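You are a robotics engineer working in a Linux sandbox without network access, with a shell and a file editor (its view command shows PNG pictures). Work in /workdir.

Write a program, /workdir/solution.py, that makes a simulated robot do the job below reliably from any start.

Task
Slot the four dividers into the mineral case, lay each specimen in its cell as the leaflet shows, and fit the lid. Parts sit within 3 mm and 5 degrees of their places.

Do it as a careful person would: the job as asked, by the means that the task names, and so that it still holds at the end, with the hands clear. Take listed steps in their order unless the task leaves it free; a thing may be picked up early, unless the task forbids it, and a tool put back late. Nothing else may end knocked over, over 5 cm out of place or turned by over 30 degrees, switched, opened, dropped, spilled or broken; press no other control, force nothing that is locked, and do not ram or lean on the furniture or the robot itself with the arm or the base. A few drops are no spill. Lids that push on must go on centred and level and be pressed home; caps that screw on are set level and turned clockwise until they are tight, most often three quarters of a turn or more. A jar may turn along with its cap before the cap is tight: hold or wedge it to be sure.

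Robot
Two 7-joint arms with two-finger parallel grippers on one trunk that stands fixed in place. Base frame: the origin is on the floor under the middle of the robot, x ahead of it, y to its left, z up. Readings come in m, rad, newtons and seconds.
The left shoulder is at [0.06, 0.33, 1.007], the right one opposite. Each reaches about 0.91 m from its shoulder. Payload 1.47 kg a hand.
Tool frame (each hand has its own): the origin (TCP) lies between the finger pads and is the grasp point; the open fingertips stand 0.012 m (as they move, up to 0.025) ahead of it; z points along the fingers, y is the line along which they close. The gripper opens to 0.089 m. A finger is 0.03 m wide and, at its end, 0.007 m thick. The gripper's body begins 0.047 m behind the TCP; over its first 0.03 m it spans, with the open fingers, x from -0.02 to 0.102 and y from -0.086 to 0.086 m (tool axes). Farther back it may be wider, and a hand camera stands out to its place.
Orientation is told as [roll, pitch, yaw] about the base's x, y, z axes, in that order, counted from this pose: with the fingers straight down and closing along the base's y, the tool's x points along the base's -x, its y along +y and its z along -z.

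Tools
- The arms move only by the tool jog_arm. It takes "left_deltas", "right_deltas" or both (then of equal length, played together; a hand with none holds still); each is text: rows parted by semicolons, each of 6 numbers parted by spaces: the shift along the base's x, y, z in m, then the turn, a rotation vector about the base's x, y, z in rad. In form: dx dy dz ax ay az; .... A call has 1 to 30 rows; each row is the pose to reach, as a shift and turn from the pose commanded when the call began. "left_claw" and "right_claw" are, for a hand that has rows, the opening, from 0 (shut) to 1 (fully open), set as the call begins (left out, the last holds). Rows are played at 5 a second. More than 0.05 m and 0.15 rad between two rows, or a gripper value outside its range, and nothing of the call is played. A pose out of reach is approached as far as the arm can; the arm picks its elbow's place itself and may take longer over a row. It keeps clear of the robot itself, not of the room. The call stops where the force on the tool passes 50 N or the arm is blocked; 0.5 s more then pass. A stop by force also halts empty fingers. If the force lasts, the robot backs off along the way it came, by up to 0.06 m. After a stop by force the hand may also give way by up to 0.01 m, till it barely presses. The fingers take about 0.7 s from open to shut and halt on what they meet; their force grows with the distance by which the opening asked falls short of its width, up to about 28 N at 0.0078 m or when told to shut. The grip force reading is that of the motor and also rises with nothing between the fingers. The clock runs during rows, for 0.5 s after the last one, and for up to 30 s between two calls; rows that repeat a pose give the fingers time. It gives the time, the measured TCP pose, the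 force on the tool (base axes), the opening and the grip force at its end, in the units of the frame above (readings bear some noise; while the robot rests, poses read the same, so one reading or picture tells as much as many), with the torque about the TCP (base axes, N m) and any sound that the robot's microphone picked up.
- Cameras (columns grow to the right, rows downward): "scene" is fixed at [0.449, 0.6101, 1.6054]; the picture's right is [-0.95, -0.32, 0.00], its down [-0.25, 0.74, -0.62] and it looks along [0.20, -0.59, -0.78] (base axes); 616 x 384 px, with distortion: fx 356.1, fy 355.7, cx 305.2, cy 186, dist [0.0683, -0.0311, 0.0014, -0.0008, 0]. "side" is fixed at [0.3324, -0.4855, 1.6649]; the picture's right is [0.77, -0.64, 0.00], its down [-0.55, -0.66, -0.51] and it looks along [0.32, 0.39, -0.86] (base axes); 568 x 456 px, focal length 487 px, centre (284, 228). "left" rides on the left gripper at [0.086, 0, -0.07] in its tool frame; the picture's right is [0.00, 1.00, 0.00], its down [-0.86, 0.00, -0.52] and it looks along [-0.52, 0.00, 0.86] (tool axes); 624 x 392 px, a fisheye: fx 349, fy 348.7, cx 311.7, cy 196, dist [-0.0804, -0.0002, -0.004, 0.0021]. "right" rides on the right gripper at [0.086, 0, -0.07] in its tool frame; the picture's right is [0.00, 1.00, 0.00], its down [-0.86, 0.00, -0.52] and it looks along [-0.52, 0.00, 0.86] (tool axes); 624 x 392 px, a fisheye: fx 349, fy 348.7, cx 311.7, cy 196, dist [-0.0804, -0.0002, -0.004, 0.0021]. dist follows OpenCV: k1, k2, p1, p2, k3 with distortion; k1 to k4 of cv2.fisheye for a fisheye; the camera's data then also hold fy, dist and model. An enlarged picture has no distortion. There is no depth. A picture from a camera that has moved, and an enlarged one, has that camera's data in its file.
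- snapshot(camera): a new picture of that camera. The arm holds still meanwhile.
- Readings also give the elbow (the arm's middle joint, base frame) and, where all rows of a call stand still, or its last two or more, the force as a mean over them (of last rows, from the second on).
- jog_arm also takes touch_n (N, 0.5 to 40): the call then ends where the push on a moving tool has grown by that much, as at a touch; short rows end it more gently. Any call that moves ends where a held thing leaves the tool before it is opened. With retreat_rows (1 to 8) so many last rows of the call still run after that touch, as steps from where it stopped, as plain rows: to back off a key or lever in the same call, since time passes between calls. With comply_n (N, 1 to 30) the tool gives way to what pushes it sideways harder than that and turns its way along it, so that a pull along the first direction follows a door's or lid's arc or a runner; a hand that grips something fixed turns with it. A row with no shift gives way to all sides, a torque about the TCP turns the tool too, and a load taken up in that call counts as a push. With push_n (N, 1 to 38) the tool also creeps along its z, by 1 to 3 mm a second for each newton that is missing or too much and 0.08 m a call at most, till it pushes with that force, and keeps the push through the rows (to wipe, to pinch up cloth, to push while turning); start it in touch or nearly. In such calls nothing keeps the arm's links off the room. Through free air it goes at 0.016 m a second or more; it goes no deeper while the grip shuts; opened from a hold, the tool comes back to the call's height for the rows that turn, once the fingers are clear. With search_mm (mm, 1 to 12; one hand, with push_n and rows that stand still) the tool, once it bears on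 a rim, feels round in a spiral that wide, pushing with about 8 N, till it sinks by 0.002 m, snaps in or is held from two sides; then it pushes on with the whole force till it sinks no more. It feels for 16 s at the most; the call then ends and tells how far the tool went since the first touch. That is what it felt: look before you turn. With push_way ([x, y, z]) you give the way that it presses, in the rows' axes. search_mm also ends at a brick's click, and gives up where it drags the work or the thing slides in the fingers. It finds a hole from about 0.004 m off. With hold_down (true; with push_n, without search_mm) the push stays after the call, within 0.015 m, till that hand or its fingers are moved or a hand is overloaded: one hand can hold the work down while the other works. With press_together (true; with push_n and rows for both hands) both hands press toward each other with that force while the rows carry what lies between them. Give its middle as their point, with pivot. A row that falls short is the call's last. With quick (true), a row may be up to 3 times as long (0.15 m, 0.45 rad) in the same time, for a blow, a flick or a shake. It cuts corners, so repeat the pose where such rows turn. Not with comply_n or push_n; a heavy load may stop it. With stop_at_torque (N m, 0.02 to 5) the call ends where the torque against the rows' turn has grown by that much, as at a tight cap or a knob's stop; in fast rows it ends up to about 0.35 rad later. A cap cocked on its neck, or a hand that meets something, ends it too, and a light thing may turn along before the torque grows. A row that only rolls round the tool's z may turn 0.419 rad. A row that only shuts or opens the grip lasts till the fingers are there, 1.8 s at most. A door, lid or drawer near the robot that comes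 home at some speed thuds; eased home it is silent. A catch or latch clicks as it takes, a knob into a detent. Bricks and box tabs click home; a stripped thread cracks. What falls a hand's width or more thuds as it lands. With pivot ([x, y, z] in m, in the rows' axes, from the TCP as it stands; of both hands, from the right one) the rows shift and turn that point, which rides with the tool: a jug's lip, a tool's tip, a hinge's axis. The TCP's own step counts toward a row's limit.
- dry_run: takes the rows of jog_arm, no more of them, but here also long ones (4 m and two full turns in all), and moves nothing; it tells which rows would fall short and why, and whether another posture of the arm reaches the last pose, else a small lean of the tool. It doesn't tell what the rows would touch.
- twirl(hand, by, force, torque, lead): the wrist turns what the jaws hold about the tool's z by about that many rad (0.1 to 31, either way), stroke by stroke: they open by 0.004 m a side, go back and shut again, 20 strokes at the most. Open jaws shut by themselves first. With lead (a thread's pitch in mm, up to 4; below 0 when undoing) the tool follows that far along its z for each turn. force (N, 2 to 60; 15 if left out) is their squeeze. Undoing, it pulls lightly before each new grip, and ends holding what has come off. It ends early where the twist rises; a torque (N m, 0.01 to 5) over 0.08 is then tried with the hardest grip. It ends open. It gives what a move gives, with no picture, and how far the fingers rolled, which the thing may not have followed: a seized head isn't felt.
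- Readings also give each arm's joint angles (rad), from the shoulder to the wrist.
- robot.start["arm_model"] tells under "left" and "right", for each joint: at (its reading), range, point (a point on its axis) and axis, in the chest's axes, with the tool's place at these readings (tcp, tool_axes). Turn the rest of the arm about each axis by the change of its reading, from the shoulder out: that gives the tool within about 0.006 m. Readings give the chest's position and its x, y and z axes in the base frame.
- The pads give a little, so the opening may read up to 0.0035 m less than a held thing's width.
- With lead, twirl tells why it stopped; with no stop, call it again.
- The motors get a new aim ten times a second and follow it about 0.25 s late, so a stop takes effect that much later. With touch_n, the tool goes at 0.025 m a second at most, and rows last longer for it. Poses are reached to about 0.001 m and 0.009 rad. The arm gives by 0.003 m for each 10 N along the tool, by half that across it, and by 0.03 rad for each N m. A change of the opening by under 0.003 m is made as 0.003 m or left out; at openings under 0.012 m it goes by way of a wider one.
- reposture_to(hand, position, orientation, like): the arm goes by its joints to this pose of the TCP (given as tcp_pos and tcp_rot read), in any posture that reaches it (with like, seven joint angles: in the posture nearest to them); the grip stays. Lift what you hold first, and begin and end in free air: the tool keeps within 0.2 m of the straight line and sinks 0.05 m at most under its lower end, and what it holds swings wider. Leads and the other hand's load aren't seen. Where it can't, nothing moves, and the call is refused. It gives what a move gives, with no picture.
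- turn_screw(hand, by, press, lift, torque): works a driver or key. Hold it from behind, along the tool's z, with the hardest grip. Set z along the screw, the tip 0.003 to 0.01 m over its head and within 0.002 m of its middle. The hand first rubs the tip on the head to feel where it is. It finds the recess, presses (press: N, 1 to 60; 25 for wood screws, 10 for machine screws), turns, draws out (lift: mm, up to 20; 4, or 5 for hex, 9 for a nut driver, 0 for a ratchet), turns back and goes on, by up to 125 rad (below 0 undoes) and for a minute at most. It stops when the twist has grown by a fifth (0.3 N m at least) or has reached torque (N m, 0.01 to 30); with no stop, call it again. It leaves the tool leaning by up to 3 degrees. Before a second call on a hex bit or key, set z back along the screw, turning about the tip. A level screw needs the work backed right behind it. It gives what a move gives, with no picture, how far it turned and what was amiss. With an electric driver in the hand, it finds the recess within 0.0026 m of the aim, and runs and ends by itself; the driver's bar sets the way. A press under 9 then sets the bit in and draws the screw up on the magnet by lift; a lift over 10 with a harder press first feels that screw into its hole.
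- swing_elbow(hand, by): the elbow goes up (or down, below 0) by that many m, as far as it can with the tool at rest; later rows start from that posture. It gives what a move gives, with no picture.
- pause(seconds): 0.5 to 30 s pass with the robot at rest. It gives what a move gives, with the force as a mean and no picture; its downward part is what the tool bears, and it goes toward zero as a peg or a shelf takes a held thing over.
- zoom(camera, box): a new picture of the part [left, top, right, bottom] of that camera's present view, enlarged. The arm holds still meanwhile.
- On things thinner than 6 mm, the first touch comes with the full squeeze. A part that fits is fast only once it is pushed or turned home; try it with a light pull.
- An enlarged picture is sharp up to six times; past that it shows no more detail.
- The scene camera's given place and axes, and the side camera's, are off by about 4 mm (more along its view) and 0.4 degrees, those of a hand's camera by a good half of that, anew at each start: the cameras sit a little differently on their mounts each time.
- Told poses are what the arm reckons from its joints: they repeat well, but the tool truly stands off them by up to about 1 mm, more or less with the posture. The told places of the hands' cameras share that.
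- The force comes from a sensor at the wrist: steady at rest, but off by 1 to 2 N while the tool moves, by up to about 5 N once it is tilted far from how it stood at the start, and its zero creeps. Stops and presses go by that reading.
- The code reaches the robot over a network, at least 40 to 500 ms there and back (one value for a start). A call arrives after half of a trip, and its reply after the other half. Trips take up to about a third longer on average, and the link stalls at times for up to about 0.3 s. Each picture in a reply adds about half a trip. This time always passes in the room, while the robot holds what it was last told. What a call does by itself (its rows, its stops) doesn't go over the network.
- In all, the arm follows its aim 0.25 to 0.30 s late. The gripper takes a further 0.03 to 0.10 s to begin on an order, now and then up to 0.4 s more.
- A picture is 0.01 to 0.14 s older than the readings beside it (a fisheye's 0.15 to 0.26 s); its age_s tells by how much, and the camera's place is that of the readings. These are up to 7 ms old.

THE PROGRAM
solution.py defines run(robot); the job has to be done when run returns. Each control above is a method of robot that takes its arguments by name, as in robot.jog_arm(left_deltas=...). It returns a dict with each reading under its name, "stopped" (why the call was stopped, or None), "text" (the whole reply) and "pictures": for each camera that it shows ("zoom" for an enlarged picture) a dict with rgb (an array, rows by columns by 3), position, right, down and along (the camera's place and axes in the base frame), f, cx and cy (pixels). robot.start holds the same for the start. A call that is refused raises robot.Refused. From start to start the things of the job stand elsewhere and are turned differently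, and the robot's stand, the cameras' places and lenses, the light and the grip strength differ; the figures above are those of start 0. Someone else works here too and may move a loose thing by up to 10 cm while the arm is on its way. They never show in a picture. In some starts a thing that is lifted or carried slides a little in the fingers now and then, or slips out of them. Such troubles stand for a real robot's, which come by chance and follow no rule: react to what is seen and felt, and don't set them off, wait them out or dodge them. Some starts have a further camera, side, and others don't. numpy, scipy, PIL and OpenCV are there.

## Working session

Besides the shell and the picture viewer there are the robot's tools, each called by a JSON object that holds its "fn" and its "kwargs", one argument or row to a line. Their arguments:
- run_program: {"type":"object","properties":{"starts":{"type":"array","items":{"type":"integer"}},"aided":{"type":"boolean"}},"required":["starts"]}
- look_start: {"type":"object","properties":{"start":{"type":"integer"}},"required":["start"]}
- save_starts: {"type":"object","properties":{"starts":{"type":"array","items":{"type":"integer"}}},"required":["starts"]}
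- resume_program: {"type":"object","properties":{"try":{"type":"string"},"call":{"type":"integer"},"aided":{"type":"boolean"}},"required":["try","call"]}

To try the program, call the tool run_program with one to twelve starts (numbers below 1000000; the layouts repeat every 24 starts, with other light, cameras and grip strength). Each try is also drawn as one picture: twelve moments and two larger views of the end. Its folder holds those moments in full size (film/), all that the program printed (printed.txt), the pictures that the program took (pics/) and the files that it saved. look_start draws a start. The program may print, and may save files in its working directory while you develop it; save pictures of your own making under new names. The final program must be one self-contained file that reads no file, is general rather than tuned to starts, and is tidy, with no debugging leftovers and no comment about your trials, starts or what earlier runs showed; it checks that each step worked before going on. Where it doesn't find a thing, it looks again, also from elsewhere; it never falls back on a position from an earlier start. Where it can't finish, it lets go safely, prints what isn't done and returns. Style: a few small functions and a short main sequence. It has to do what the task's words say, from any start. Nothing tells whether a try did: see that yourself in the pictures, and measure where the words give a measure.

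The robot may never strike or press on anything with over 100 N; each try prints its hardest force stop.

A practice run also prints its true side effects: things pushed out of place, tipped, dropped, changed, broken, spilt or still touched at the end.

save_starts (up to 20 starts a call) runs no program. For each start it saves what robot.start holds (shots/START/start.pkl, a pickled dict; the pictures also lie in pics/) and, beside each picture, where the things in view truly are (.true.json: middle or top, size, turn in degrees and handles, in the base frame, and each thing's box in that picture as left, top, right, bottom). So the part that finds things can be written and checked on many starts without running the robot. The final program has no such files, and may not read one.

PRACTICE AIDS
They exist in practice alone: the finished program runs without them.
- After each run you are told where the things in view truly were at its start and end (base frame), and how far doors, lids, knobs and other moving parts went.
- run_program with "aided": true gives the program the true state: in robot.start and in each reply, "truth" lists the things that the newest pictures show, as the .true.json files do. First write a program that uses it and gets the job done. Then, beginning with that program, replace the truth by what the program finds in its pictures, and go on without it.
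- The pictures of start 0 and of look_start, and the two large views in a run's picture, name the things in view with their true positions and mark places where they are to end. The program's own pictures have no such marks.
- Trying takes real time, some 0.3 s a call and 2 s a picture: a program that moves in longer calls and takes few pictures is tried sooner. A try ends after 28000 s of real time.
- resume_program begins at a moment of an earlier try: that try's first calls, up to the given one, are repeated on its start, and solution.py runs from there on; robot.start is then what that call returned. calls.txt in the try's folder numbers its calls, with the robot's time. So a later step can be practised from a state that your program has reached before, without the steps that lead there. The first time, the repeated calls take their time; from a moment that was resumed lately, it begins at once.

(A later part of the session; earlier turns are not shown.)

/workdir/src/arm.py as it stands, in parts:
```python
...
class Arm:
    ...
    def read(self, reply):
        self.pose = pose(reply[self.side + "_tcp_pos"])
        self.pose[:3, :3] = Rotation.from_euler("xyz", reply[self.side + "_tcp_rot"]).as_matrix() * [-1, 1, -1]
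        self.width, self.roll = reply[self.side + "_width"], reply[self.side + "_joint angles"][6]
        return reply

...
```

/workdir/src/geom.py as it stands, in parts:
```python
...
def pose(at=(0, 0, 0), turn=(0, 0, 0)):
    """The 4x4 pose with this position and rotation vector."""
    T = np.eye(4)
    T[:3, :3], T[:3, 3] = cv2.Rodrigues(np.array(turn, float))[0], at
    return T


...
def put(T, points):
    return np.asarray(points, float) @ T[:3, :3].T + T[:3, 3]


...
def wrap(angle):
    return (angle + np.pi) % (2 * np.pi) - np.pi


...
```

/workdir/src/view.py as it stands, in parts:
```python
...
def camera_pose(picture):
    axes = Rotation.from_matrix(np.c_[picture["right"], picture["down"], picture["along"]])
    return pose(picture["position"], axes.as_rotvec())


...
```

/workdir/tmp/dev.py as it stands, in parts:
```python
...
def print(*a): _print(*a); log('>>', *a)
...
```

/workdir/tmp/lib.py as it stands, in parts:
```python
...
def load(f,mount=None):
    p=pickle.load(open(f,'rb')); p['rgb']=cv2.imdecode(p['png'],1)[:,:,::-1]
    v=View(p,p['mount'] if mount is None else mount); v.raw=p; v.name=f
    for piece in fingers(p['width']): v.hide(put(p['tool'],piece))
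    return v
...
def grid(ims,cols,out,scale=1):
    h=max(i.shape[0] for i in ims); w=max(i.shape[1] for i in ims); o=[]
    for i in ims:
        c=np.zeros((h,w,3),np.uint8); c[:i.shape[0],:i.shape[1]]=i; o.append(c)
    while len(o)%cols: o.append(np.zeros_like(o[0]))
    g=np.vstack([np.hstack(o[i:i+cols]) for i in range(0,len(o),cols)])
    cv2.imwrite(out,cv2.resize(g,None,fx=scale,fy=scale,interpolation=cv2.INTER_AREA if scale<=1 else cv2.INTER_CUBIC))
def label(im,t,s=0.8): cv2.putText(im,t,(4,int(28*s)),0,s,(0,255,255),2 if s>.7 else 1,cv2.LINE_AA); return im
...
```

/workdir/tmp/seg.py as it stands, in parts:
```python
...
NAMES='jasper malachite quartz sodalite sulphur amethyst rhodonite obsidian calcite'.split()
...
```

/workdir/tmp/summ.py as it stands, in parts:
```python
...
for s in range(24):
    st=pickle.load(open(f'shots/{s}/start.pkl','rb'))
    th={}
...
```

```bash
cd /workdir; for f in tmp/dev.py tmp/collect.py tmp/lib.py tmp/seg.py tmp/model3.py tmp/leaf.py; do echo "#### $f"; cat $f; done; ls runs; ls runs/005_start0 runs/007_start1
```

```text
#### tmp/dev.py

# ---- development scaffolding
import pickle, time as _time
np.set_printoptions(suppress=True, linewidth=200)
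_logf = open('log.txt', 'w'); _print = print
def log(*a): _print(*a, file=_logf, flush=True)
def print(*a): _print(*a); log('>>', *a)
TAG = ['v']; _count = [0]; LAST = {}
_read = Arm.read
def _r(self, reply):
    LAST['reply'] = reply; self.reply = reply
    if 'truth' in reply:
        t = reply['truth']
        LAST['truth'] = t
    return _read(self, reply)
Arm.read = _r
def _z(self, frame):
    self.zreply = self.robot.zoom(camera=self.side, box=frame)
    if 'truth' in self.zreply: LAST['truth'] = self.zreply['truth']
    return self.zreply['pictures']['zoom']
Arm.zoom = _z
_look = Arm.look
def _l(self, point, span):
    before = self.pose; v = _look(self, point, span); log('   look', _count[0] + 1, TAG[0])
    p = dict(self.zreply['pictures']['zoom']); rgb = p.pop('rgb')
    p.update(png=cv2.imencode('.png', rgb[:, :, ::-1])[1], tool=self.pose, width=self.width, mount=self.mount, side=self.side, tag=TAG[0], point=np.array(point), truth=self.zreply.get('truth'))
    _count[0] += 1; v.name = '%03d_%s' % (_count[0], TAG[0])
    pickle.dump(p, open(v.name + '.pkl', 'wb'))
    return v
Arm.look = _l
_jog = Arm.jog
def _j(self, poses, width=None, **how):
    out = _jog(self, poses, width, **how); r = self.reply; T = poses[-1]
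    extra = [l[:160] for l in r["text"].split("\n") if not l.startswith(("left_", "right_", "chest", "time_s", "truth")) and "allow a turn" not in l]
    log('   t%.0f' % r['time_s'], self.side[0], len(poses), T[:3, 3].round(4), attitude(T).round(2), 'err', ((self.pose - T)[:3, 3] * 1e3).round(1), (turn_of(self.pose @ inv(T)) * 1e3).round(0), 'F', r[self.side + '_ft_force'], 'w', self.width, r[self.side + '_grasp_force'], 'q567', r[self.side + '_joint angles'][4:], {k: v for k, v in how.items()} or '', out or '', extra or '')
    return out
Arm.jog = _j
#### tmp/collect.py
COL=np.array([[178,62,52],[62,110,66],[240,238,230],[68,78,160],[232,222,90],[135,80,160],[245,155,170],[55,50,48],[245,150,60]],float)
CREAM=np.array([230,212,178.])
def tint(a,b):
    d=np.log(np.add(a,12))-np.log(np.add(b,12)); return d/(d@d)*1.5
CELLS=[(a*.06,b*.068) for a in(1,0,-1) for b in (1,0,-1)]
CASE=[(box((.198,.222,.039),(0,0,.0195)),np.array([2,0,-2.]))]+[(box((.0141,.0238,0),(*c,.009)),tint(k,CREAM)) for i,(c,k) in enumerate(zip(CELLS,COL)) if i!=2]

def calibrate(arm, case):
    seen = []
    for roll, lean in ((0, (.3, 0)), (1.2, (.1, .3)), (-1.2, (.1, -.3)), (-2.5, (.05, 0)), (0, (0, 0))):
        T = arm.facing(case[:3, 3], 0.25, roll * arm.sign, (lean[0], lean[1] * arm.sign))
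        for k in range(20):
            if arm.room(T) > 0.005: break
            lean = (lean[0] + .03, lean[1]); T = arm.facing(case[:3, 3], 0.25, roll * arm.sign, (lean[0], lean[1] * arm.sign))
        arm.move(T)
        view = arm.look(case[:3, 3], 0.32)
        T, support = fit([view], case, CASE, [.01, .01, .01, .03, .03, .03], (.01, .006, .003, .0015, .001))
        print('case', T[:3, 3].round(4), turn_of(T).round(4), round(support, 2), (inv(arm.pose) @ view.camera)[:3, 3].round(4))
        seen.append((view.camera, inv(view.camera) @ T))
    corners = box((.15, .15, 0))
    def misses(x):
        return np.r_[np.ravel([put(camera @ pose(x[:3], x[3:6]) @ T, corners) - put(case @ pose(x[6:9], x[9:]), corners) for camera, T in seen]), x[:3] * .3, x[3:6] * .1]
    x = least_squares(misses, np.zeros(12)).x
    arm.mount = pose(x[:3], x[3:6])
    print('mount', (x * 1e3).round(2), 'rms', misses(x).std() * 1e3)
    return case @ pose(x[6:9], x[9:])

def run(robot):
    truth = robot.start['truth']
    things = {t['name'] + str(i) * ('divider' in t['name']): t for i, t in enumerate(truth if isinstance(truth, list) else truth['things'])}
    pickle.dump(things, open('truth.pkl', 'wb'))
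    left, right = Arm(robot, 'left'), Arm(robot, 'right')
    case = pose(np.array(things['mineral case']['centre']) * [1, 1, 0] + [0, 0, .748])
    rng = np.random.default_rng(int(abs(right.pose[0, 3]) * 1e4))
    right.park()
    for arm in left, right:
        TAG[0] = 'scan'
        for y in (0.45, 0.15):
            X = np.array([0.68, y * arm.sign, 0.75])
            arm.move(arm.facing(X, 0.34, -arm.bearing(X), (.33, 0))); arm.look(X, 0.6)
        TAG[0] = 'case'
        c = calibrate(arm, case)
        pickle.dump((c, arm.mount), open(arm.side + '_cal.pkl', 'wb'))
        if arm is left:
            TAG[0] = 'lid'; X = np.array(things['glazed case lid']['centre'])
            for roll, lean, d in ((0, (.45, 0), .3), (0.4, (.4, 0), .2)):
                arm.move(arm.facing(X, d, roll, lean)); arm.look(X, 0.36)
            arm.park()
    for name, t in things.items():
        if 'specimen' not in name: continue
        X = np.array(t['centre']); TAG[0] = name.split()[0]
        s = rng.choice([-1, 1])
        for roll, lean in ((rng.uniform(-.5, .5), (.3, 0)), (s * rng.uniform(.9, 1.5), (0, -s * .55)), (s * rng.uniform(1.8, 2.3), (.1, -s * .3)), (-s * rng.uniform(1.2, 1.9), (0, s * .45))):
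            for k in range(30):
                T = right.facing(X, 0.17, roll, lean)
                if right.room(T) > 0.005: break
                lean = (lean[0] + (.03 if X[0] > .6 else -.03), lean[1])
            else:
                print('unreachable', name); continue
            right.move(nudge(right.pose, .02 * UP), nudge(T, .02 * UP), T)
            right.look(X, 0.065)
    right.park()
#### tmp/lib.py
import pickle,os,time,glob,sys
for f in ('head','consts','geom','view','arm'): exec(open(f'/workdir/src/{f}.py').read())
np.set_printoptions(suppress=True, linewidth=200)
def load(f,mount=None):
    p=pickle.load(open(f,'rb')); p['rgb']=cv2.imdecode(p['png'],1)[:,:,::-1]
    v=View(p,p['mount'] if mount is None else mount); v.raw=p; v.name=f
    for piece in fingers(p['width']): v.hide(put(p['tool'],piece))
    return v
def bgr(v): return np.ascontiguousarray(v.raw['rgb'][:,:,::-1])
def grid(ims,cols,out,scale=1):
    h=max(i.shape[0] for i in ims); w=max(i.shape[1] for i in ims); o=[]
    for i in ims:
        c=np.zeros((h,w,3),np.uint8); c[:i.shape[0],:i.shape[1]]=i; o.append(c)
    while len(o)%cols: o.append(np.zeros_like(o[0]))
    g=np.vstack([np.hstack(o[i:i+cols]) for i in range(0,len(o),cols)])
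    cv2.imwrite(out,cv2.resize(g,None,fx=scale,fy=scale,interpolation=cv2.INTER_AREA if scale<=1 else cv2.INTER_CUBIC))
def label(im,t,s=0.8): cv2.putText(im,t,(4,int(28*s)),0,s,(0,255,255),2 if s>.7 else 1,cv2.LINE_AA); return im
def draw(v,T,bodies,reach=0.001,im=None,pts=True):
    im=bgr(v) if im is None else im
    for c,t in bodies:
        h=cv2.convexHull((v.pixels(put(T,c))*16).clip(-1e6,1e6).astype(np.int32))
        cv2.polylines(im,[h],True,(0,255,0),1,cv2.LINE_AA,4)
        if pts:
            _,f,n,cl=edges(v,T,c,t,reach)
            for q,k in zip(f,cl): cv2.circle(im,tuple((q*16).astype(int)),24,(0,0,255) if k>.3 else (255,0,255),-1,cv2.LINE_AA,4)
    return im
#### tmp/seg.py
exec(open('/workdir/tmp/lib.py').read())
NAMES='jasper malachite quartz sodalite sulphur amethyst rhodonite obsidian calcite'.split()
def silhouette(view, point):
    """The contour of the specimen at a point, in pixels."""
    scale = view.f / norm(point - view.camera[:3, 3]) * 0.0003
    grid = np.dstack(np.meshgrid(np.arange(-90, 91), np.arange(-90, 91)))
    colour, seen = view.colours(view.pixels(point) + grid * scale)
    radius = norm(grid, axis=2) * 0.0003
    marks = np.select([~seen, radius < 0.007, radius < 0.015, radius < 0.024], [0, 1, 3, 2]).astype(np.uint8)
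    level = np.log(colour + 12); grey = level.mean(2, keepdims=True)
    picture = np.uint8(np.clip(128 + 45 * (grey - 4.5) + 170 * (level - grey), 0, 255))
    cv2.setRNGSeed(0)
    cv2.grabCut(picture, marks, None, np.zeros((1, 65)), np.zeros((1, 65)), 3, cv2.GC_INIT_WITH_MASK)
    mask = cv2.morphologyEx(marks & 1, cv2.MORPH_OPEN, cv2.getStructuringElement(cv2.MORPH_ELLIPSE, (7, 7)))
    contour = max(cv2.findContours(mask, cv2.RETR_EXTERNAL, cv2.CHAIN_APPROX_NONE)[0], key=len)[:, 0]
    return view.pixels(point) + (contour - 90) * scale
if __name__=='__main__':
    ims=[];t=time.time()
    for n in NAMES:
        fs=sorted(glob.glob(f'runs/011_*/0*_{n}.pkl'))
        for f in fs[NAMES.index(n)%4::3][:16]:
            v=load(f); c=silhouette(v,v.raw['point']); im=bgr(v); cv2.polylines(im,[np.int32(c)],True,(0,255,0),3); ims.append(im[60:-60,60:-60])
    print((time.time()-t)/len(ims)); grid(ims,16,'tmp/v1.png',.24)
#### tmp/model3.py
exec(open('/workdir/tmp/model2.py').read().rsplit("if __name__",1)[0])
mods,data=pickle.load(open('tmp/mod2.pkl','rb'))
ROT=Rotation.random(30000,random_state=1).as_matrix()
def search(V,inst):
    N=np.vstack([v['n'][::4] for v in inst['views']]); D=np.concatenate([v['d'][::4] for v in inst['views']])
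    H=np.concatenate([(N@R@V.T).max(2) for R in np.array_split(ROT,20)])
    t=(D-H)@np.linalg.pinv(N).T; r=H+t@N.T-D; c=np.minimum(abs(r),.001).mean(1)
    best=[]
    for k in np.argsort(c)[:12]:
        T=np.eye(4);T[:3,:3]=ROT[k];T[:3,3]=t[k]; inst['T']=T
        for v in inst['views']: v['s']=np.zeros(3)
        for it in range(15): pose_step(V,inst,max(.0002,.001*.8**it),True)
        best.append((np.mean([np.minimum(abs(v['r']),.0005).mean() for v in inst['views']]),inst['T'],[v['s'] for v in inst['views']]))
    best.sort(key=lambda b:b[0]); inst['T']=best[0][1]
    for v,s in zip(inst['views'],best[0][2]): v['s']=s
    other=[b[0] for b in best if apart(b[1],best[0][1])[1]>.2]
    return best[0][0],(other or [9])[0]
def creases(v,T,V,im):
    h=ConvexHull(V); P=put(T,V); cam=put(inv(T),v.camera[:3,3]); px=v.pixels(P)
    for s,e in zip(h.simplices,h.equations):
        if e[:3]@cam+e[3]>0: cv2.polylines(im,[np.int32(px[s]*16)],True,(0,255,0),1,cv2.LINE_AA,4)
    return im
if __name__=='__main__':
  ims=[]
  for n in NAMES:
    V=mods[n]; insts=data[n]
    for i in insts:
        if i['truth']['tilt']:
            a,b=search(V,i); print('  ',n,i['run'][-7:],'tilt',i['truth']['tilt'],round(np.degrees(np.arccos(i['T'][2,2])),1),round(a*1e3,3),round(b*1e3,3))
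    views={v['f']:load(v['f']) for i in insts for v in i['views']}
    for rnd in range(6):
        for i in insts:
            for v in i['views']:
                w=views[v['f']]; p,f,nn,cl=edges(w,nudge(i['T'],v['s']),V,None,.0007 if rnd<3 else .0004); k=cl>.3; f,nn=f[k],nn[k]
                ac=np.c_[nn,-((f-w.centre)*nn).sum(1)/w.f]@w.camera[:3,:3].T; ac/=norm(ac,axis=1,keepdims=True)
                v['n'],v['d'],v['p']=ac,ac@w.camera[:3,3],p[k]
                # barycentric weights of each outline point on its edge
                d=V[None,:,:]-p[k][:,None,:]; u=d/np.maximum(norm(d,axis=2,keepdims=True),1e-9); c=np.einsum('pik,pjk->pij',u,u).reshape(len(d),-1).argmin(1)
                a,b=c//len(V),c%len(V); la,lb=norm(V[a]-p[k],axis=1),norm(V[b]-p[k],axis=1)
                B=np.zeros((len(d),len(V))); B[np.arange(len(d)),a]=lb/(la+lb); B[np.arange(len(d)),b]+=la/(la+lb); v['B']=B
        for it in range(3):
            # joint Gauss-Newton on vertices, poses and view shifts
            nV=len(V)*3; off=nV; rows=[];R=[];pri=[1/.002**2]*nV; x0=[0]*nV
            total=nV+sum(6+3*len(i['views']) for i in insts); Hs=np.zeros((total,total)); g=np.zeros(total); allr=[]
            for i in insts:
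                T=i['T']; free=i['truth']['tilt']>0; pri+=[1/.01**2]*3+[1/(.3 if free else .003)**2]*2+[1/.03**2]; tl=np.cross(UP,T[:3,2])*(not free); x0+=[0,0,0,tl[0],tl[1],0]
                for k,v in enumerate(i['views']):
                    P=put(T,v['B']@V); r=(v['n']*(P+v['s'])).sum(1)-v['d']; allr.append(r)
                    J=np.c_[(v['B'][:,:,None]*(v['n']@T[:3,:3])[:,None,:]).reshape(len(r),-1),v['n'],np.cross(P-T[:3,3],v['n']),v['n']]
                    w=1/(1+(r/.00015)**2)**2/.00015**2/3; ix=np.r_[:nV,off:off+6,off+6+3*k:off+9+3*k]
                    Hs[np.ix_(ix,ix)]+=J.T*w@J; g[ix]+=J.T@(w*r); pri+=[1/.0004**2]*3; x0+=list(v['s'])
                off+=6+3*len(i['views'])
            x=-np.linalg.solve(Hs+np.diag(pri),g+np.array(pri)*x0); V=V+x[:nV].reshape(-1,3); off=nV
            for i in insts:
                i['T']=nudge(i['T'],x[off:off+3],x[off+3:off+6]); off+=6
                for v in i['views']: v['s']=v['s']+x[off:off+3]; off+=3
        V=V[ConvexHull(V).vertices]
        while rnd<5:
            stick=[(ConvexHull(np.delete(V,k,0)).equations@np.r_[V[k],1]).max() for k in range(len(V))]
            if min(stick)>.00022: break
            V=np.delete(V,np.argmin(stick),0)
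    r=np.concatenate(allr); print(n,len(V),'med',round(np.median(abs(r))*1e3,3),'out',(abs(r)>.0003).mean().round(3),'z',np.round(np.sort(V[:,2])*1e3,1))
    mods[n]=V
    for i in insts[:2]:
        for v in i['views'][:2]: ims.append(creases(views[v['f']],nudge(i['T'],v['s']),V,bgr(views[v['f']]))[100:-100,100:-100])
  pickle.dump((mods,data),open('tmp/mod3.pkl','wb')); grid(ims,8,'tmp/v1.png',.56)
#### tmp/leaf.py
exec(open('/workdir/tmp/seg.py').read().rsplit("if __name__",1)[0])
mods,data=pickle.load(open('tmp/mod3.pkl','rb'))
CELLS=[(a*.06,b*.068) for a in(1,0,-1) for b in (1,0,-1)]
# default lay-out positions give the body origin
for n in NAMES:
    V=mods[n]; h=ConvexHull(V); c=V.mean(0); vol=[abs(np.linalg.det(V[s]-c)) for s in h.simplices]; com=np.average([(V[s].sum(0)+c)/4 for s in h.simplices],0,vol)
    d=[(i['run'][-7:],(i['T'][:2,3]*1e3).round(1),round(np.degrees(yaw_of(i['T'])),1)) for i in data[n] if abs(yaw_of(i['T']))<.04]
    print(n,'bbox',((V.max(0)+V.min(0))/2*1e3).round(1),(np.ptp(V,axis=0)*1e3).round(1),'com',(com*1e3).round(1),d[:3])
im=cv2.imread('runs/005_start0/b2.png'); g=cv2.GaussianBlur(im,(0,0),.7).astype(float).sum(2)
m=np.uint8(g<330); n,lab,st,_=cv2.connectedComponentsWithStats(m); k=lab[200,265]; ys,xs=np.nonzero(lab==k)
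q=cv2.approxPolyDP(cv2.convexHull(np.c_[xs,ys]),5,True)[:,0]; print(q)
q=np.float32(sorted(q,key=lambda p:(p[1]>300,p[0])))+np.float32([[-.5,-.5],[.5,-.5],[-.5,.5],[.5,.5]])
S=5000; W=lambda xy:np.c_[600-xy[:,1]*S,550-xy[:,0]*S]
H=cv2.getPerspectiveTransform(q,np.float32(W(np.array([[-.099,-.111],[-.099,.111],[.099,-.111],[.099,.111]]))))
o=cv2.warpPerspective(im,H,(1200,1100),flags=cv2.INTER_CUBIC); cv2.imwrite('tmp/leaf_rect.png',o)
for n,c in zip(NAMES,CELLS):
    cv2.polylines(o,[cv2.convexHull(np.int32(W(mods[n][:,:2]+c)))],True,(0,255,0),1,cv2.LINE_AA); cv2.drawMarker(o,tuple(np.int32(W(np.array([c]))[0])),(0,255,255))
cv2.imwrite('tmp/v1.png',o)
003_start9
004_start0
005_start0
006_start1
007_start1
008_start1
009_start0
010_start0
011_start1
011_start10
011_start11
011_start16
011_start2
011_start3
011_start4
011_start5
011_start6
011_start7
011_start8
011_start9
runs/005_start0:
b0.pkl
b0.png
b1.pkl
b1.png
b2.pkl
b2.png
b3.pkl
b3.png
b4.pkl
b4.png
c0.pkl
c0.png
c1.pkl
c1.png
c2.pkl
c2.png
c3.pkl
c3.png
c4.pkl
c4.png
c5.pkl
c5.png
c6.pkl
c6.png
c7.pkl
c7.png
c8.pkl
c8.png
c9.pkl
c9.png
calls.txt
film
film.png
pics
printed.txt
solution.py

runs/007_start1:
calls.txt
film
film.png
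g0_0.05.pkl
g0_0.05.png
g0_0.45.pkl
g0_0.45.png
g0_1.pkl
g0_1.png
g1_0.05.pkl
g1_0.05.png
g1_0.45.pkl
g1_0.45.png
g1_1.pkl
g1_1.png
h0_0.05.pkl
h0_0.05.png
h0_0.45.pkl
h0_0.45.png
h0_1.pkl
h0_1.png
h1_0.05.pkl
h1_0.05.png
h1_0.45.pkl
h1_0.45.png
h1_1.pkl
h1_1.png
leaf0.pkl
leaf0.png
leaf1.pkl
leaf1.png
leafq0.pkl
leafq0.png
leafq1.pkl
leafq1.png
leafq2.pkl
leafq2.png
leafq3.pkl
leafq3.png
own0_0.05.pkl
own0_0.05.png
own0_0.45.pkl
own0_0.45.png
own0_1.pkl
own0_1.png
own1_0.05.pkl
own1_0.05.png
own1_0.45.pkl
own1_0.45.png
own1_1.pkl
own1_1.png
pics
printed.txt
solution.py
```

View /workdir/tmp/v1.png

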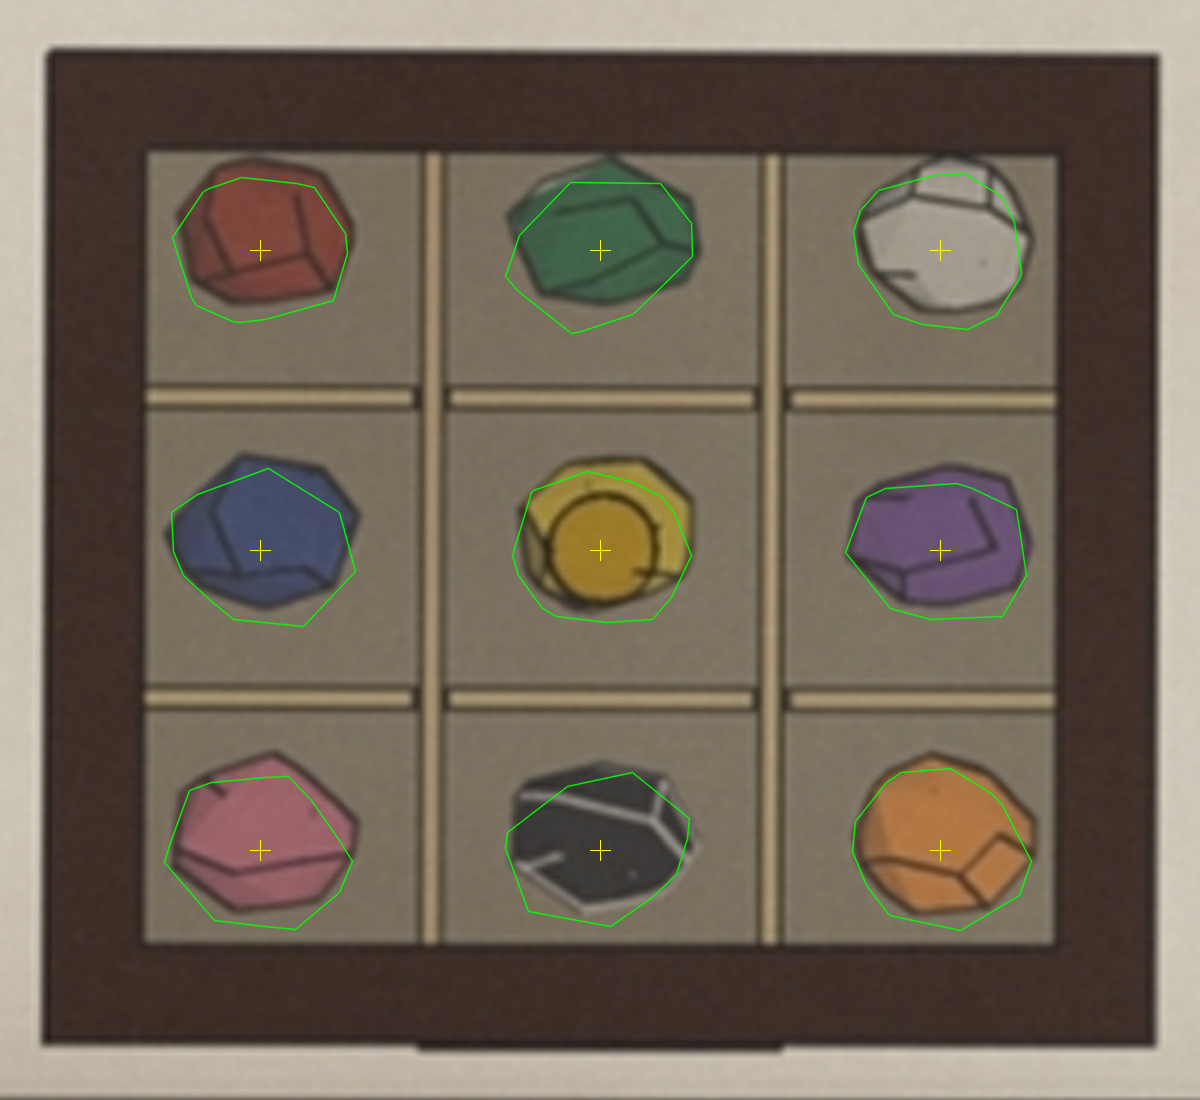

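View /workdir/start0/pics/000_scene.png

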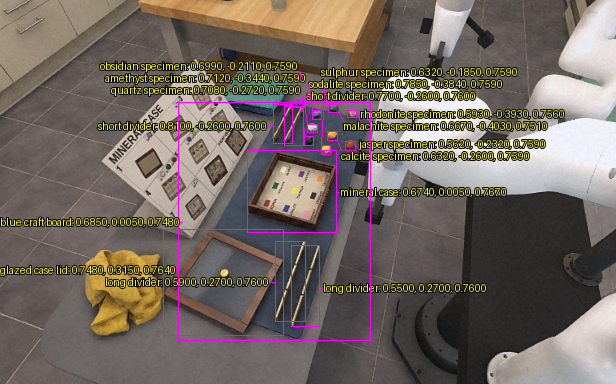

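View /workdir/runs/007_start1/leaf0.png

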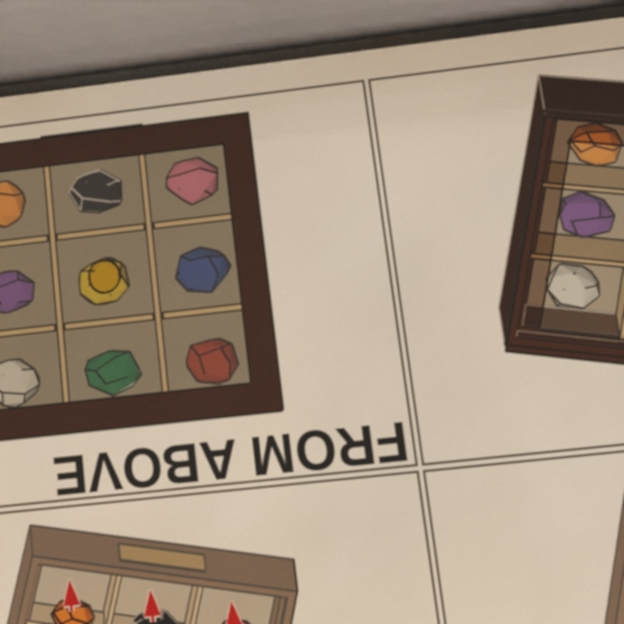

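```bash
cd /workdir; ls start0/pics shots | head -60; python3 -c "
import json
d=json.load(open([f for f in __import__('glob').glob('shots/0/pics/*true.json')+__import__('glob').glob('shots/*/pics/*scene*true.json')][0]))
print(json.dumps(d)[:3000])"
```

```text
shots:
0
1
10
11
12
13
14
15
16
17
18
19
2
20
21
22
23
3
4
5
6
7
8
9

start0/pics:
000_left.json
000_left.png
000_right.json
000_right.png
000_scene.json
000_scene.png
000_side.json
000_side.png
{"time_s": 0.0, "things": [{"name": "mineral case", "centre": [0.674, 0.005, 0.767], "size": [0.222, 0.199, 0.039], "yaw": -90.0, "tilt": 0, "foot_top_z": [0.748, 0.787], "box": [195, 141, 328, 262]}, {"name": "long divider", "centre": [0.55, 0.27, 0.76], "size": [0.207, 0.004, 0.024], "yaw": -90.0, "tilt": 0, "foot_top_z": [0.748, 0.772], "box": [124, 127, 148, 153]}, {"name": "short divider", "centre": [0.77, -0.26, 0.76], "size": [0.183, 0.004, 0.024], "yaw": -90.0, "tilt": 0, "foot_top_z": [0.748, 0.772], "box": [344, 225, 410, 291]}, {"name": "long divider", "centre": [0.59, 0.27, 0.76], "size": [0.207, 0.004, 0.024], "yaw": -90.0, "tilt": 0, "foot_top_z": [0.748, 0.772], "box": [138, 119, 177, 160]}, {"name": "short divider", "centre": [0.81, -0.26, 0.76], "size": [0.183, 0.004, 0.024], "yaw": -90.0, "tilt": 0, "foot_top_z": [0.748, 0.772], "box": [358, 215, 424, 280]}, {"name": "jasper specimen", "centre": [0.562, -0.232, 0.759], "size": [0.035, 0.029, 0.022], "yaw": 66.0, "tilt": 0, "foot_top_z": [0.748, 0.77], "box": [284, 301, 299, 318]}, {"name": "malachite specimen", "centre": [0.667, -0.403, 0.751], "size": [0.038, 0.029, 0.022], "yaw": -151.0, "tilt": 0, "foot_top_z": [0.74, 0.762], "box": [383, 333, 398, 352]}, {"name": "quartz specimen", "centre": [0.708, -0.272, 0.759], "size": [0.035, 0.031, 0.022], "yaw":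 8.0, "tilt": 0, "foot_top_z": [0.748, 0.77], "box": [351, 272, 367, 288]}, {"name": "sodalite specimen", "centre": [0.785, -0.384, 0.759], "size": [0.038, 0.03, 0.022], "yaw": -11.0, "tilt": 0, "foot_top_z": [0.748, 0.77], "box": [417, 289, 435, 305]}, {"name": "sulphur specimen", "centre": [0.632, -0.185, 0.759], "size": [0.034, 0.03, 0.021], "yaw": -113.0, "tilt": 0, "foot_top_z": [0.748, 0.769], "box": [294, 263, 310, 280]}, {"name": "amethyst specimen", "centre": [0.712, -0.344, 0.759], "size": [0.036, 0.028, 0.022], "yaw": 40.0, "tilt": 0, "foot_top_z": [0.748, 0.77], "box": [378, 295, 392, 313]}, {"name": "rhodonite specimen", "centre": [0.593, -0.393, 0.756], "size": [0.036, 0.032, 0.021], "yaw": 76.0, "tilt": 24, "foot_top_z": [0.738, 0.775], "box": [351, 353, 367, 372]}, {"name": "obsidian specimen", "centre": [0.699, -0.211, 0.759], "size": [0.037, 0.029, 0.022], "yaw": -88.0, "tilt": 0, "foot_top_z": [0.748, 0.77], "box": [326, 253, 342, 269]}, {"name": "calcite specimen", "centre": [0.632, -0.26, 0.759], "size": [0.036, 0.032, 0.022], "yaw": -107.0, "tilt": 0, "foot_top_z": [0.748, 0.77], "box": [318, 289, 334, 306]}, {"name": "glazed case lid", "centre": [0.748, 0.315, 0.764], "size": [0.222, 0.198, 0.033], "yaw": 174.0, "tilt": 0, "foot_top_z": [0.748, 0.781], "box": [149, 66, 265, 152]}, {"name": "blue craft board", "centre": [0.685, 0.005, 0.748], "size": [0.78, 0.32, 0.016], "yaw": -90.0, "tilt": 0, "foot_top_z": [0.74, 0.756], "box": [116, 76, 442, 382]}]}
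```

```bash
cd /workdir; cat > tmp/leaf2.py <<'E'
exec(open('/workdir/tmp/seg.py').read().rsplit("if __name__",1)[0])
mods,data=pickle.load(open('tmp/mod3.pkl','rb'))
CELLS=[(a*.06,b*.068) for a in(1,0,-1) for b in (1,0,-1)]
o=cv2.imread('tmp/leaf_rect.png'); S=5000; W=lambda xy:np.c_[600-xy[:,1]*S,550-xy[:,0]*S]
g=cv2.GaussianBlur(o,(0,0),1.5).astype(np.float32); out=o.copy()
for n,c in zip(NAMES,CELLS):
    p=W(np.array([c])+[.003,-.001])[0]
    ang=np.arange(0,360,3)*np.pi/180; r=np.arange(55,115,.5)
    u=np.float32(p[0]+np.cos(ang)[:,None]*r); v=np.float32(p[1]+np.sin(ang)[:,None]*r)
    col=cv2.remap(g,u,v,cv2.INTER_LINEAR); bg=np.median(g[int(p[1]+105):int(p[1]+115),int(p[0]-120):int(p[0]-100)].reshape(-1,3),0) if c[0]>-.01 else np.median(g[720:735,int(p[0]-100):int(p[0]-80)].reshape(-1,3),0)
    d=norm(col-bg,axis=2); pts=[]
    for k in range(len(ang)):
        i=np.nonzero((d[k,:-8]>22)&(d[k,4:-4]<22)&(d[k,8:]<14))[0]
        if len(i): i=i[-1]; pts.append((u[k,i],v[k,i]))
    pts=np.array(pts); xy=np.c_[(550-pts[:,1])/S,(600-pts[:,0])/S]-c
    res=[]
    for flip in (0,1):
      for yaw in range(0,360,10):
        V=mods[n][:,:2]*[1,1-2*flip]; eq=ConvexHull(V).equations
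        def f(x):
            R=np.array([[np.cos(x[2]),-np.sin(x[2])],[np.sin(x[2]),np.cos(x[2])]]); return ((((xy-x[:2])@R)@eq[:,:2].T+eq[:,2]).max(1)-x[3])*1e3
        s=least_squares(f,[.003,-.001,np.radians(yaw),0],loss='soft_l1',f_scale=.2,x_scale=[1e-3,1e-3,.05,1e-3]); res.append((np.abs(s.fun).mean(),flip,s.x))
    res.sort(key=lambda r:r[0]); b=res[0]; other=[r for r in res if abs(wrap(r[2][2]-b[2][2]))>.2 or r[1]!=b[1]][0]
    print(n,len(pts),round(b[0],3),'flip',b[1],(b[2][:2]*1e3).round(1),'yaw',round(np.degrees(wrap(b[2][2])),1),'grow',round(b[2][3]*1e3,2),'| next',round(other[0],3),other[1],round(np.degrees(wrap(other[2][2])),1))
    V=put(pose([*(b[2][:2]+c),0],[0,0,b[2][2]]),mods[n]*[1,1-2*b[1],1])
    h=ConvexHull(V)
    for s,e in zip(h.simplices,h.equations):
        if e[2]>0: cv2.polylines(out,[np.int32(W(V[s][:,:2]))],True,(0,255,0),1,cv2.LINE_AA)
cv2.imwrite('tmp/v1.png',out)
E
python3 tmp/leaf2.py
```

```text
jasper 109 0.119 flip 0 [ 3.5 -0.8] yaw -4.8 grow 0.94 | next 0.479 1 -1.0
malachite 111 0.128 flip 0 [ 3.6 -0.9] yaw -26.5 grow 0.97 | next 0.662 1 -159.9
quartz 107 0.217 flip 0 [ 2.8 -1.4] yaw 17.1 grow 0.92 | next 0.49 1 156.1
sodalite 120 0.143 flip 0 [ 3.3 -0.5] yaw 24.0 grow 0.97 | next 0.469 1 175.3
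sulphur 120 0.109 flip 0 [ 3.5 -1.1] yaw 23.9 grow 1.02 | next 0.42 1 -179.4
amethyst 120 0.091 flip 0 [ 3. -0.] yaw 12.4 grow 0.95 | next 0.602 0 -167.2
rhodonite 120 0.087 flip 0 [ 3.7 -0.7] yaw 14.0 grow 1.06 | next 0.574 1 -33.1
obsidian 115 0.395 flip 0 [ 2.9 -0.1] yaw -23.2 grow 0.89 | next 0.675 1 26.9
calcite 120 0.113 flip 0 [ 2.8 -0.8] yaw 17.5 grow 1.03 | next 0.386 1 151.8
```

View /workdir/tmp/v1.png

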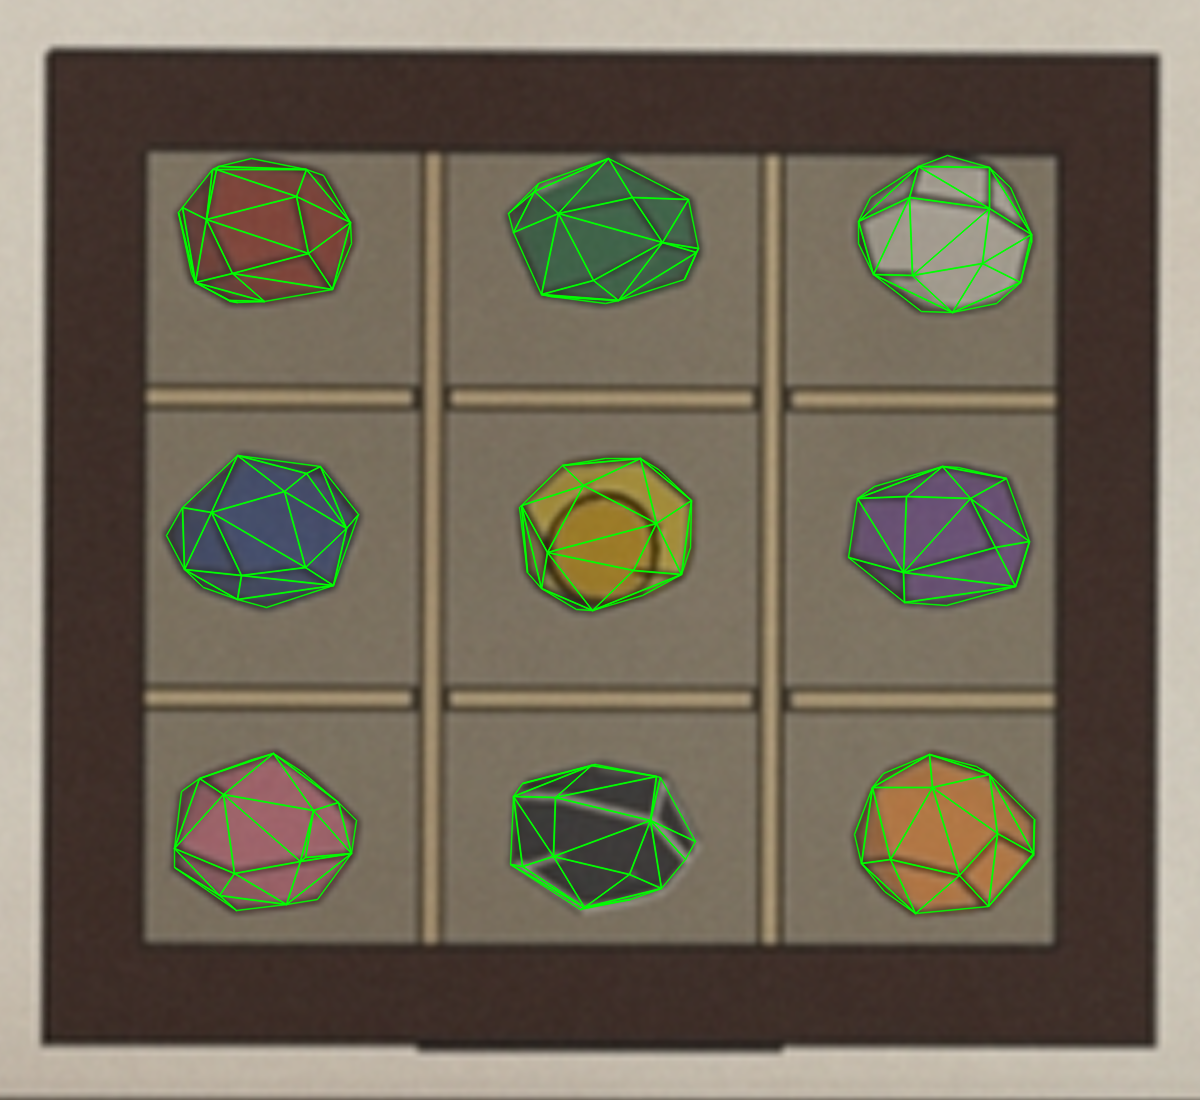

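```bash
cd /workdir; cat > tmp/mk.py <<'E'
exec(open('/workdir/tmp/seg.py').read().rsplit("if __name__",1)[0])
mods,data=pickle.load(open('tmp/mod3.pkl','rb'))
fitd=dict(jasper=(3.5,-.8,-4.8),malachite=(3.6,-.9,-26.5),quartz=(2.8,-1.4,17.1),sodalite=(3.3,-.5,24),sulphur=(3.5,-1.1,23.9),amethyst=(3,0,12.4),rhodonite=(3.7,-.7,14),obsidian=(2.9,-.1,-23.2),calcite=(2.8,-.8,17.5))
dflt=dict(malachite=-63,sulphur=-113,obsidian=-66,rhodonite=-104,calcite=-107,quartz=-107,amethyst=-102,jasper=-85,sodalite=-113)
out={}
for n in NAMES:
    x,y,a=fitd[n]; a=(a-.4+(-90-dflt[n]))/2
    V=put(pose([x*1e-3,y*1e-3,0],[0,0,np.radians(a)]),mods[n])
    h=ConvexHull(V); c=V.mean(0); vol=[abs(np.linalg.det(V[s]-c)) for s in h.simplices]; com=np.average([(V[s].sum(0)+c)/4 for s in h.simplices],0,vol)
    mid=(V.max(0)+V.min(0))/2
    print(n,'bbox',(mid*1e3).round(1),(np.ptp(V,axis=0)*1e3).round(1),'com',(com*1e3).round(1),'zmin',(np.sort(V[:,2])[:6]*1e3).round(1))
    out[n]=(V,pose([x*1e-3,y*1e-3,0],[0,0,np.radians(a)]))
pickle.dump(out,open('tmp/goal.pkl','wb'))
import json
ims=[]
for s in range(24):
    st=pickle.load(open(f'shots/{s}/start.pkl','rb')); p=st['pictures']['scene']
    t=json.load(open(glob.glob(f'shots/{s}/pics/*scene*true.json')[0])); c=[k for k in t['things'] if k['name']=='mineral case'][0]['centre']
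    g=np.dstack(np.meshgrid(np.arange(-110,110),np.arange(-100,100)))*1e-3
    X=np.dstack([c[0]-g[...,1],c[1]-g[...,0],0*g[...,0]+.757]); C=camera_pose(p); q=(X-C[:3,3])@C[:3,:3]
    d=p.get('dist',[0]*5); px=cv2.projectPoints(q.reshape(-1,3),np.zeros(3),np.zeros(3),np.array([[p['f'],0,p['cx']],[0,p.get('fy',p['f']),p['cy']],[0,0,1.]]),np.array(d,float))[0].reshape(200,220,2).astype(np.float32)
    ims.append(label(cv2.remap(np.ascontiguousarray(p['rgb'][:,:,::-1]),px[...,0],px[...,1],cv2.INTER_CUBIC),str(s),.6))
grid(ims,6,'tmp/v1.png',.8)
E
python3 tmp/mk.py
```

```text
jasper bbox [ 3.8 -1.   0.6] [28.7 34.6 22.3] com [ 3.4 -0.8 -0. ] zmin [-10.6 -10.3 -10.1  -6.5  -6.2  -6.1]
malachite bbox [ 3.7 -0.6  0.3] [29.1 38.  21.9] com [ 3.4 -0.9 -0.9] zmin [-10.6 -10.6 -10.5 -10.5 -10.5 -10.5]
quartz bbox [ 3.2 -1.1  0.2] [31.3 34.6 21.8] com [ 2.9 -1.4 -0.7] zmin [-10.7 -10.6 -10.4 -10.4 -10.4 -10.2]
sodalite bbox [ 3.7 -0.5  0.8] [30.5 38.3 22.1] com [ 3.2 -0.3 -0.7] zmin [-10.2 -10.1 -10.1 -10.  -10.   -7.1]
sulphur bbox [ 3.2 -1.1  0. ] [30.5 34.3 21.3] com [ 3.5 -1.  -0.6] zmin [-10.6 -10.6 -10.4 -10.   -7.3  -6.7]
amethyst bbox [2.8 0.2 0.2] [27.8 36.3 21.7] com [ 3.  -0.2 -0.9] zmin [-10.6 -10.6 -10.6 -10.5 -10.5 -10.3]
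rhodonite bbox [ 3.6 -1.   0.3] [31.5 36.5 21.2] com [ 3.7 -0.4 -0.7] zmin [-10.3 -10.3 -10.3 -10.1  -7.3  -7.1]
obsidian bbox [ 2.6 -0.6  0.5] [29.  37.  22.4] com [ 2.9  0.5 -0.7] zmin [-10.7 -10.6 -10.5 -10.5 -10.4  -6.2]
calcite bbox [ 3.2 -0.9  0.3] [31.7 35.9 21.6] com [ 2.8 -0.3 -0.9] zmin [-10.5 -10.5 -10.4 -10.3 -10.2 -10.1]
```

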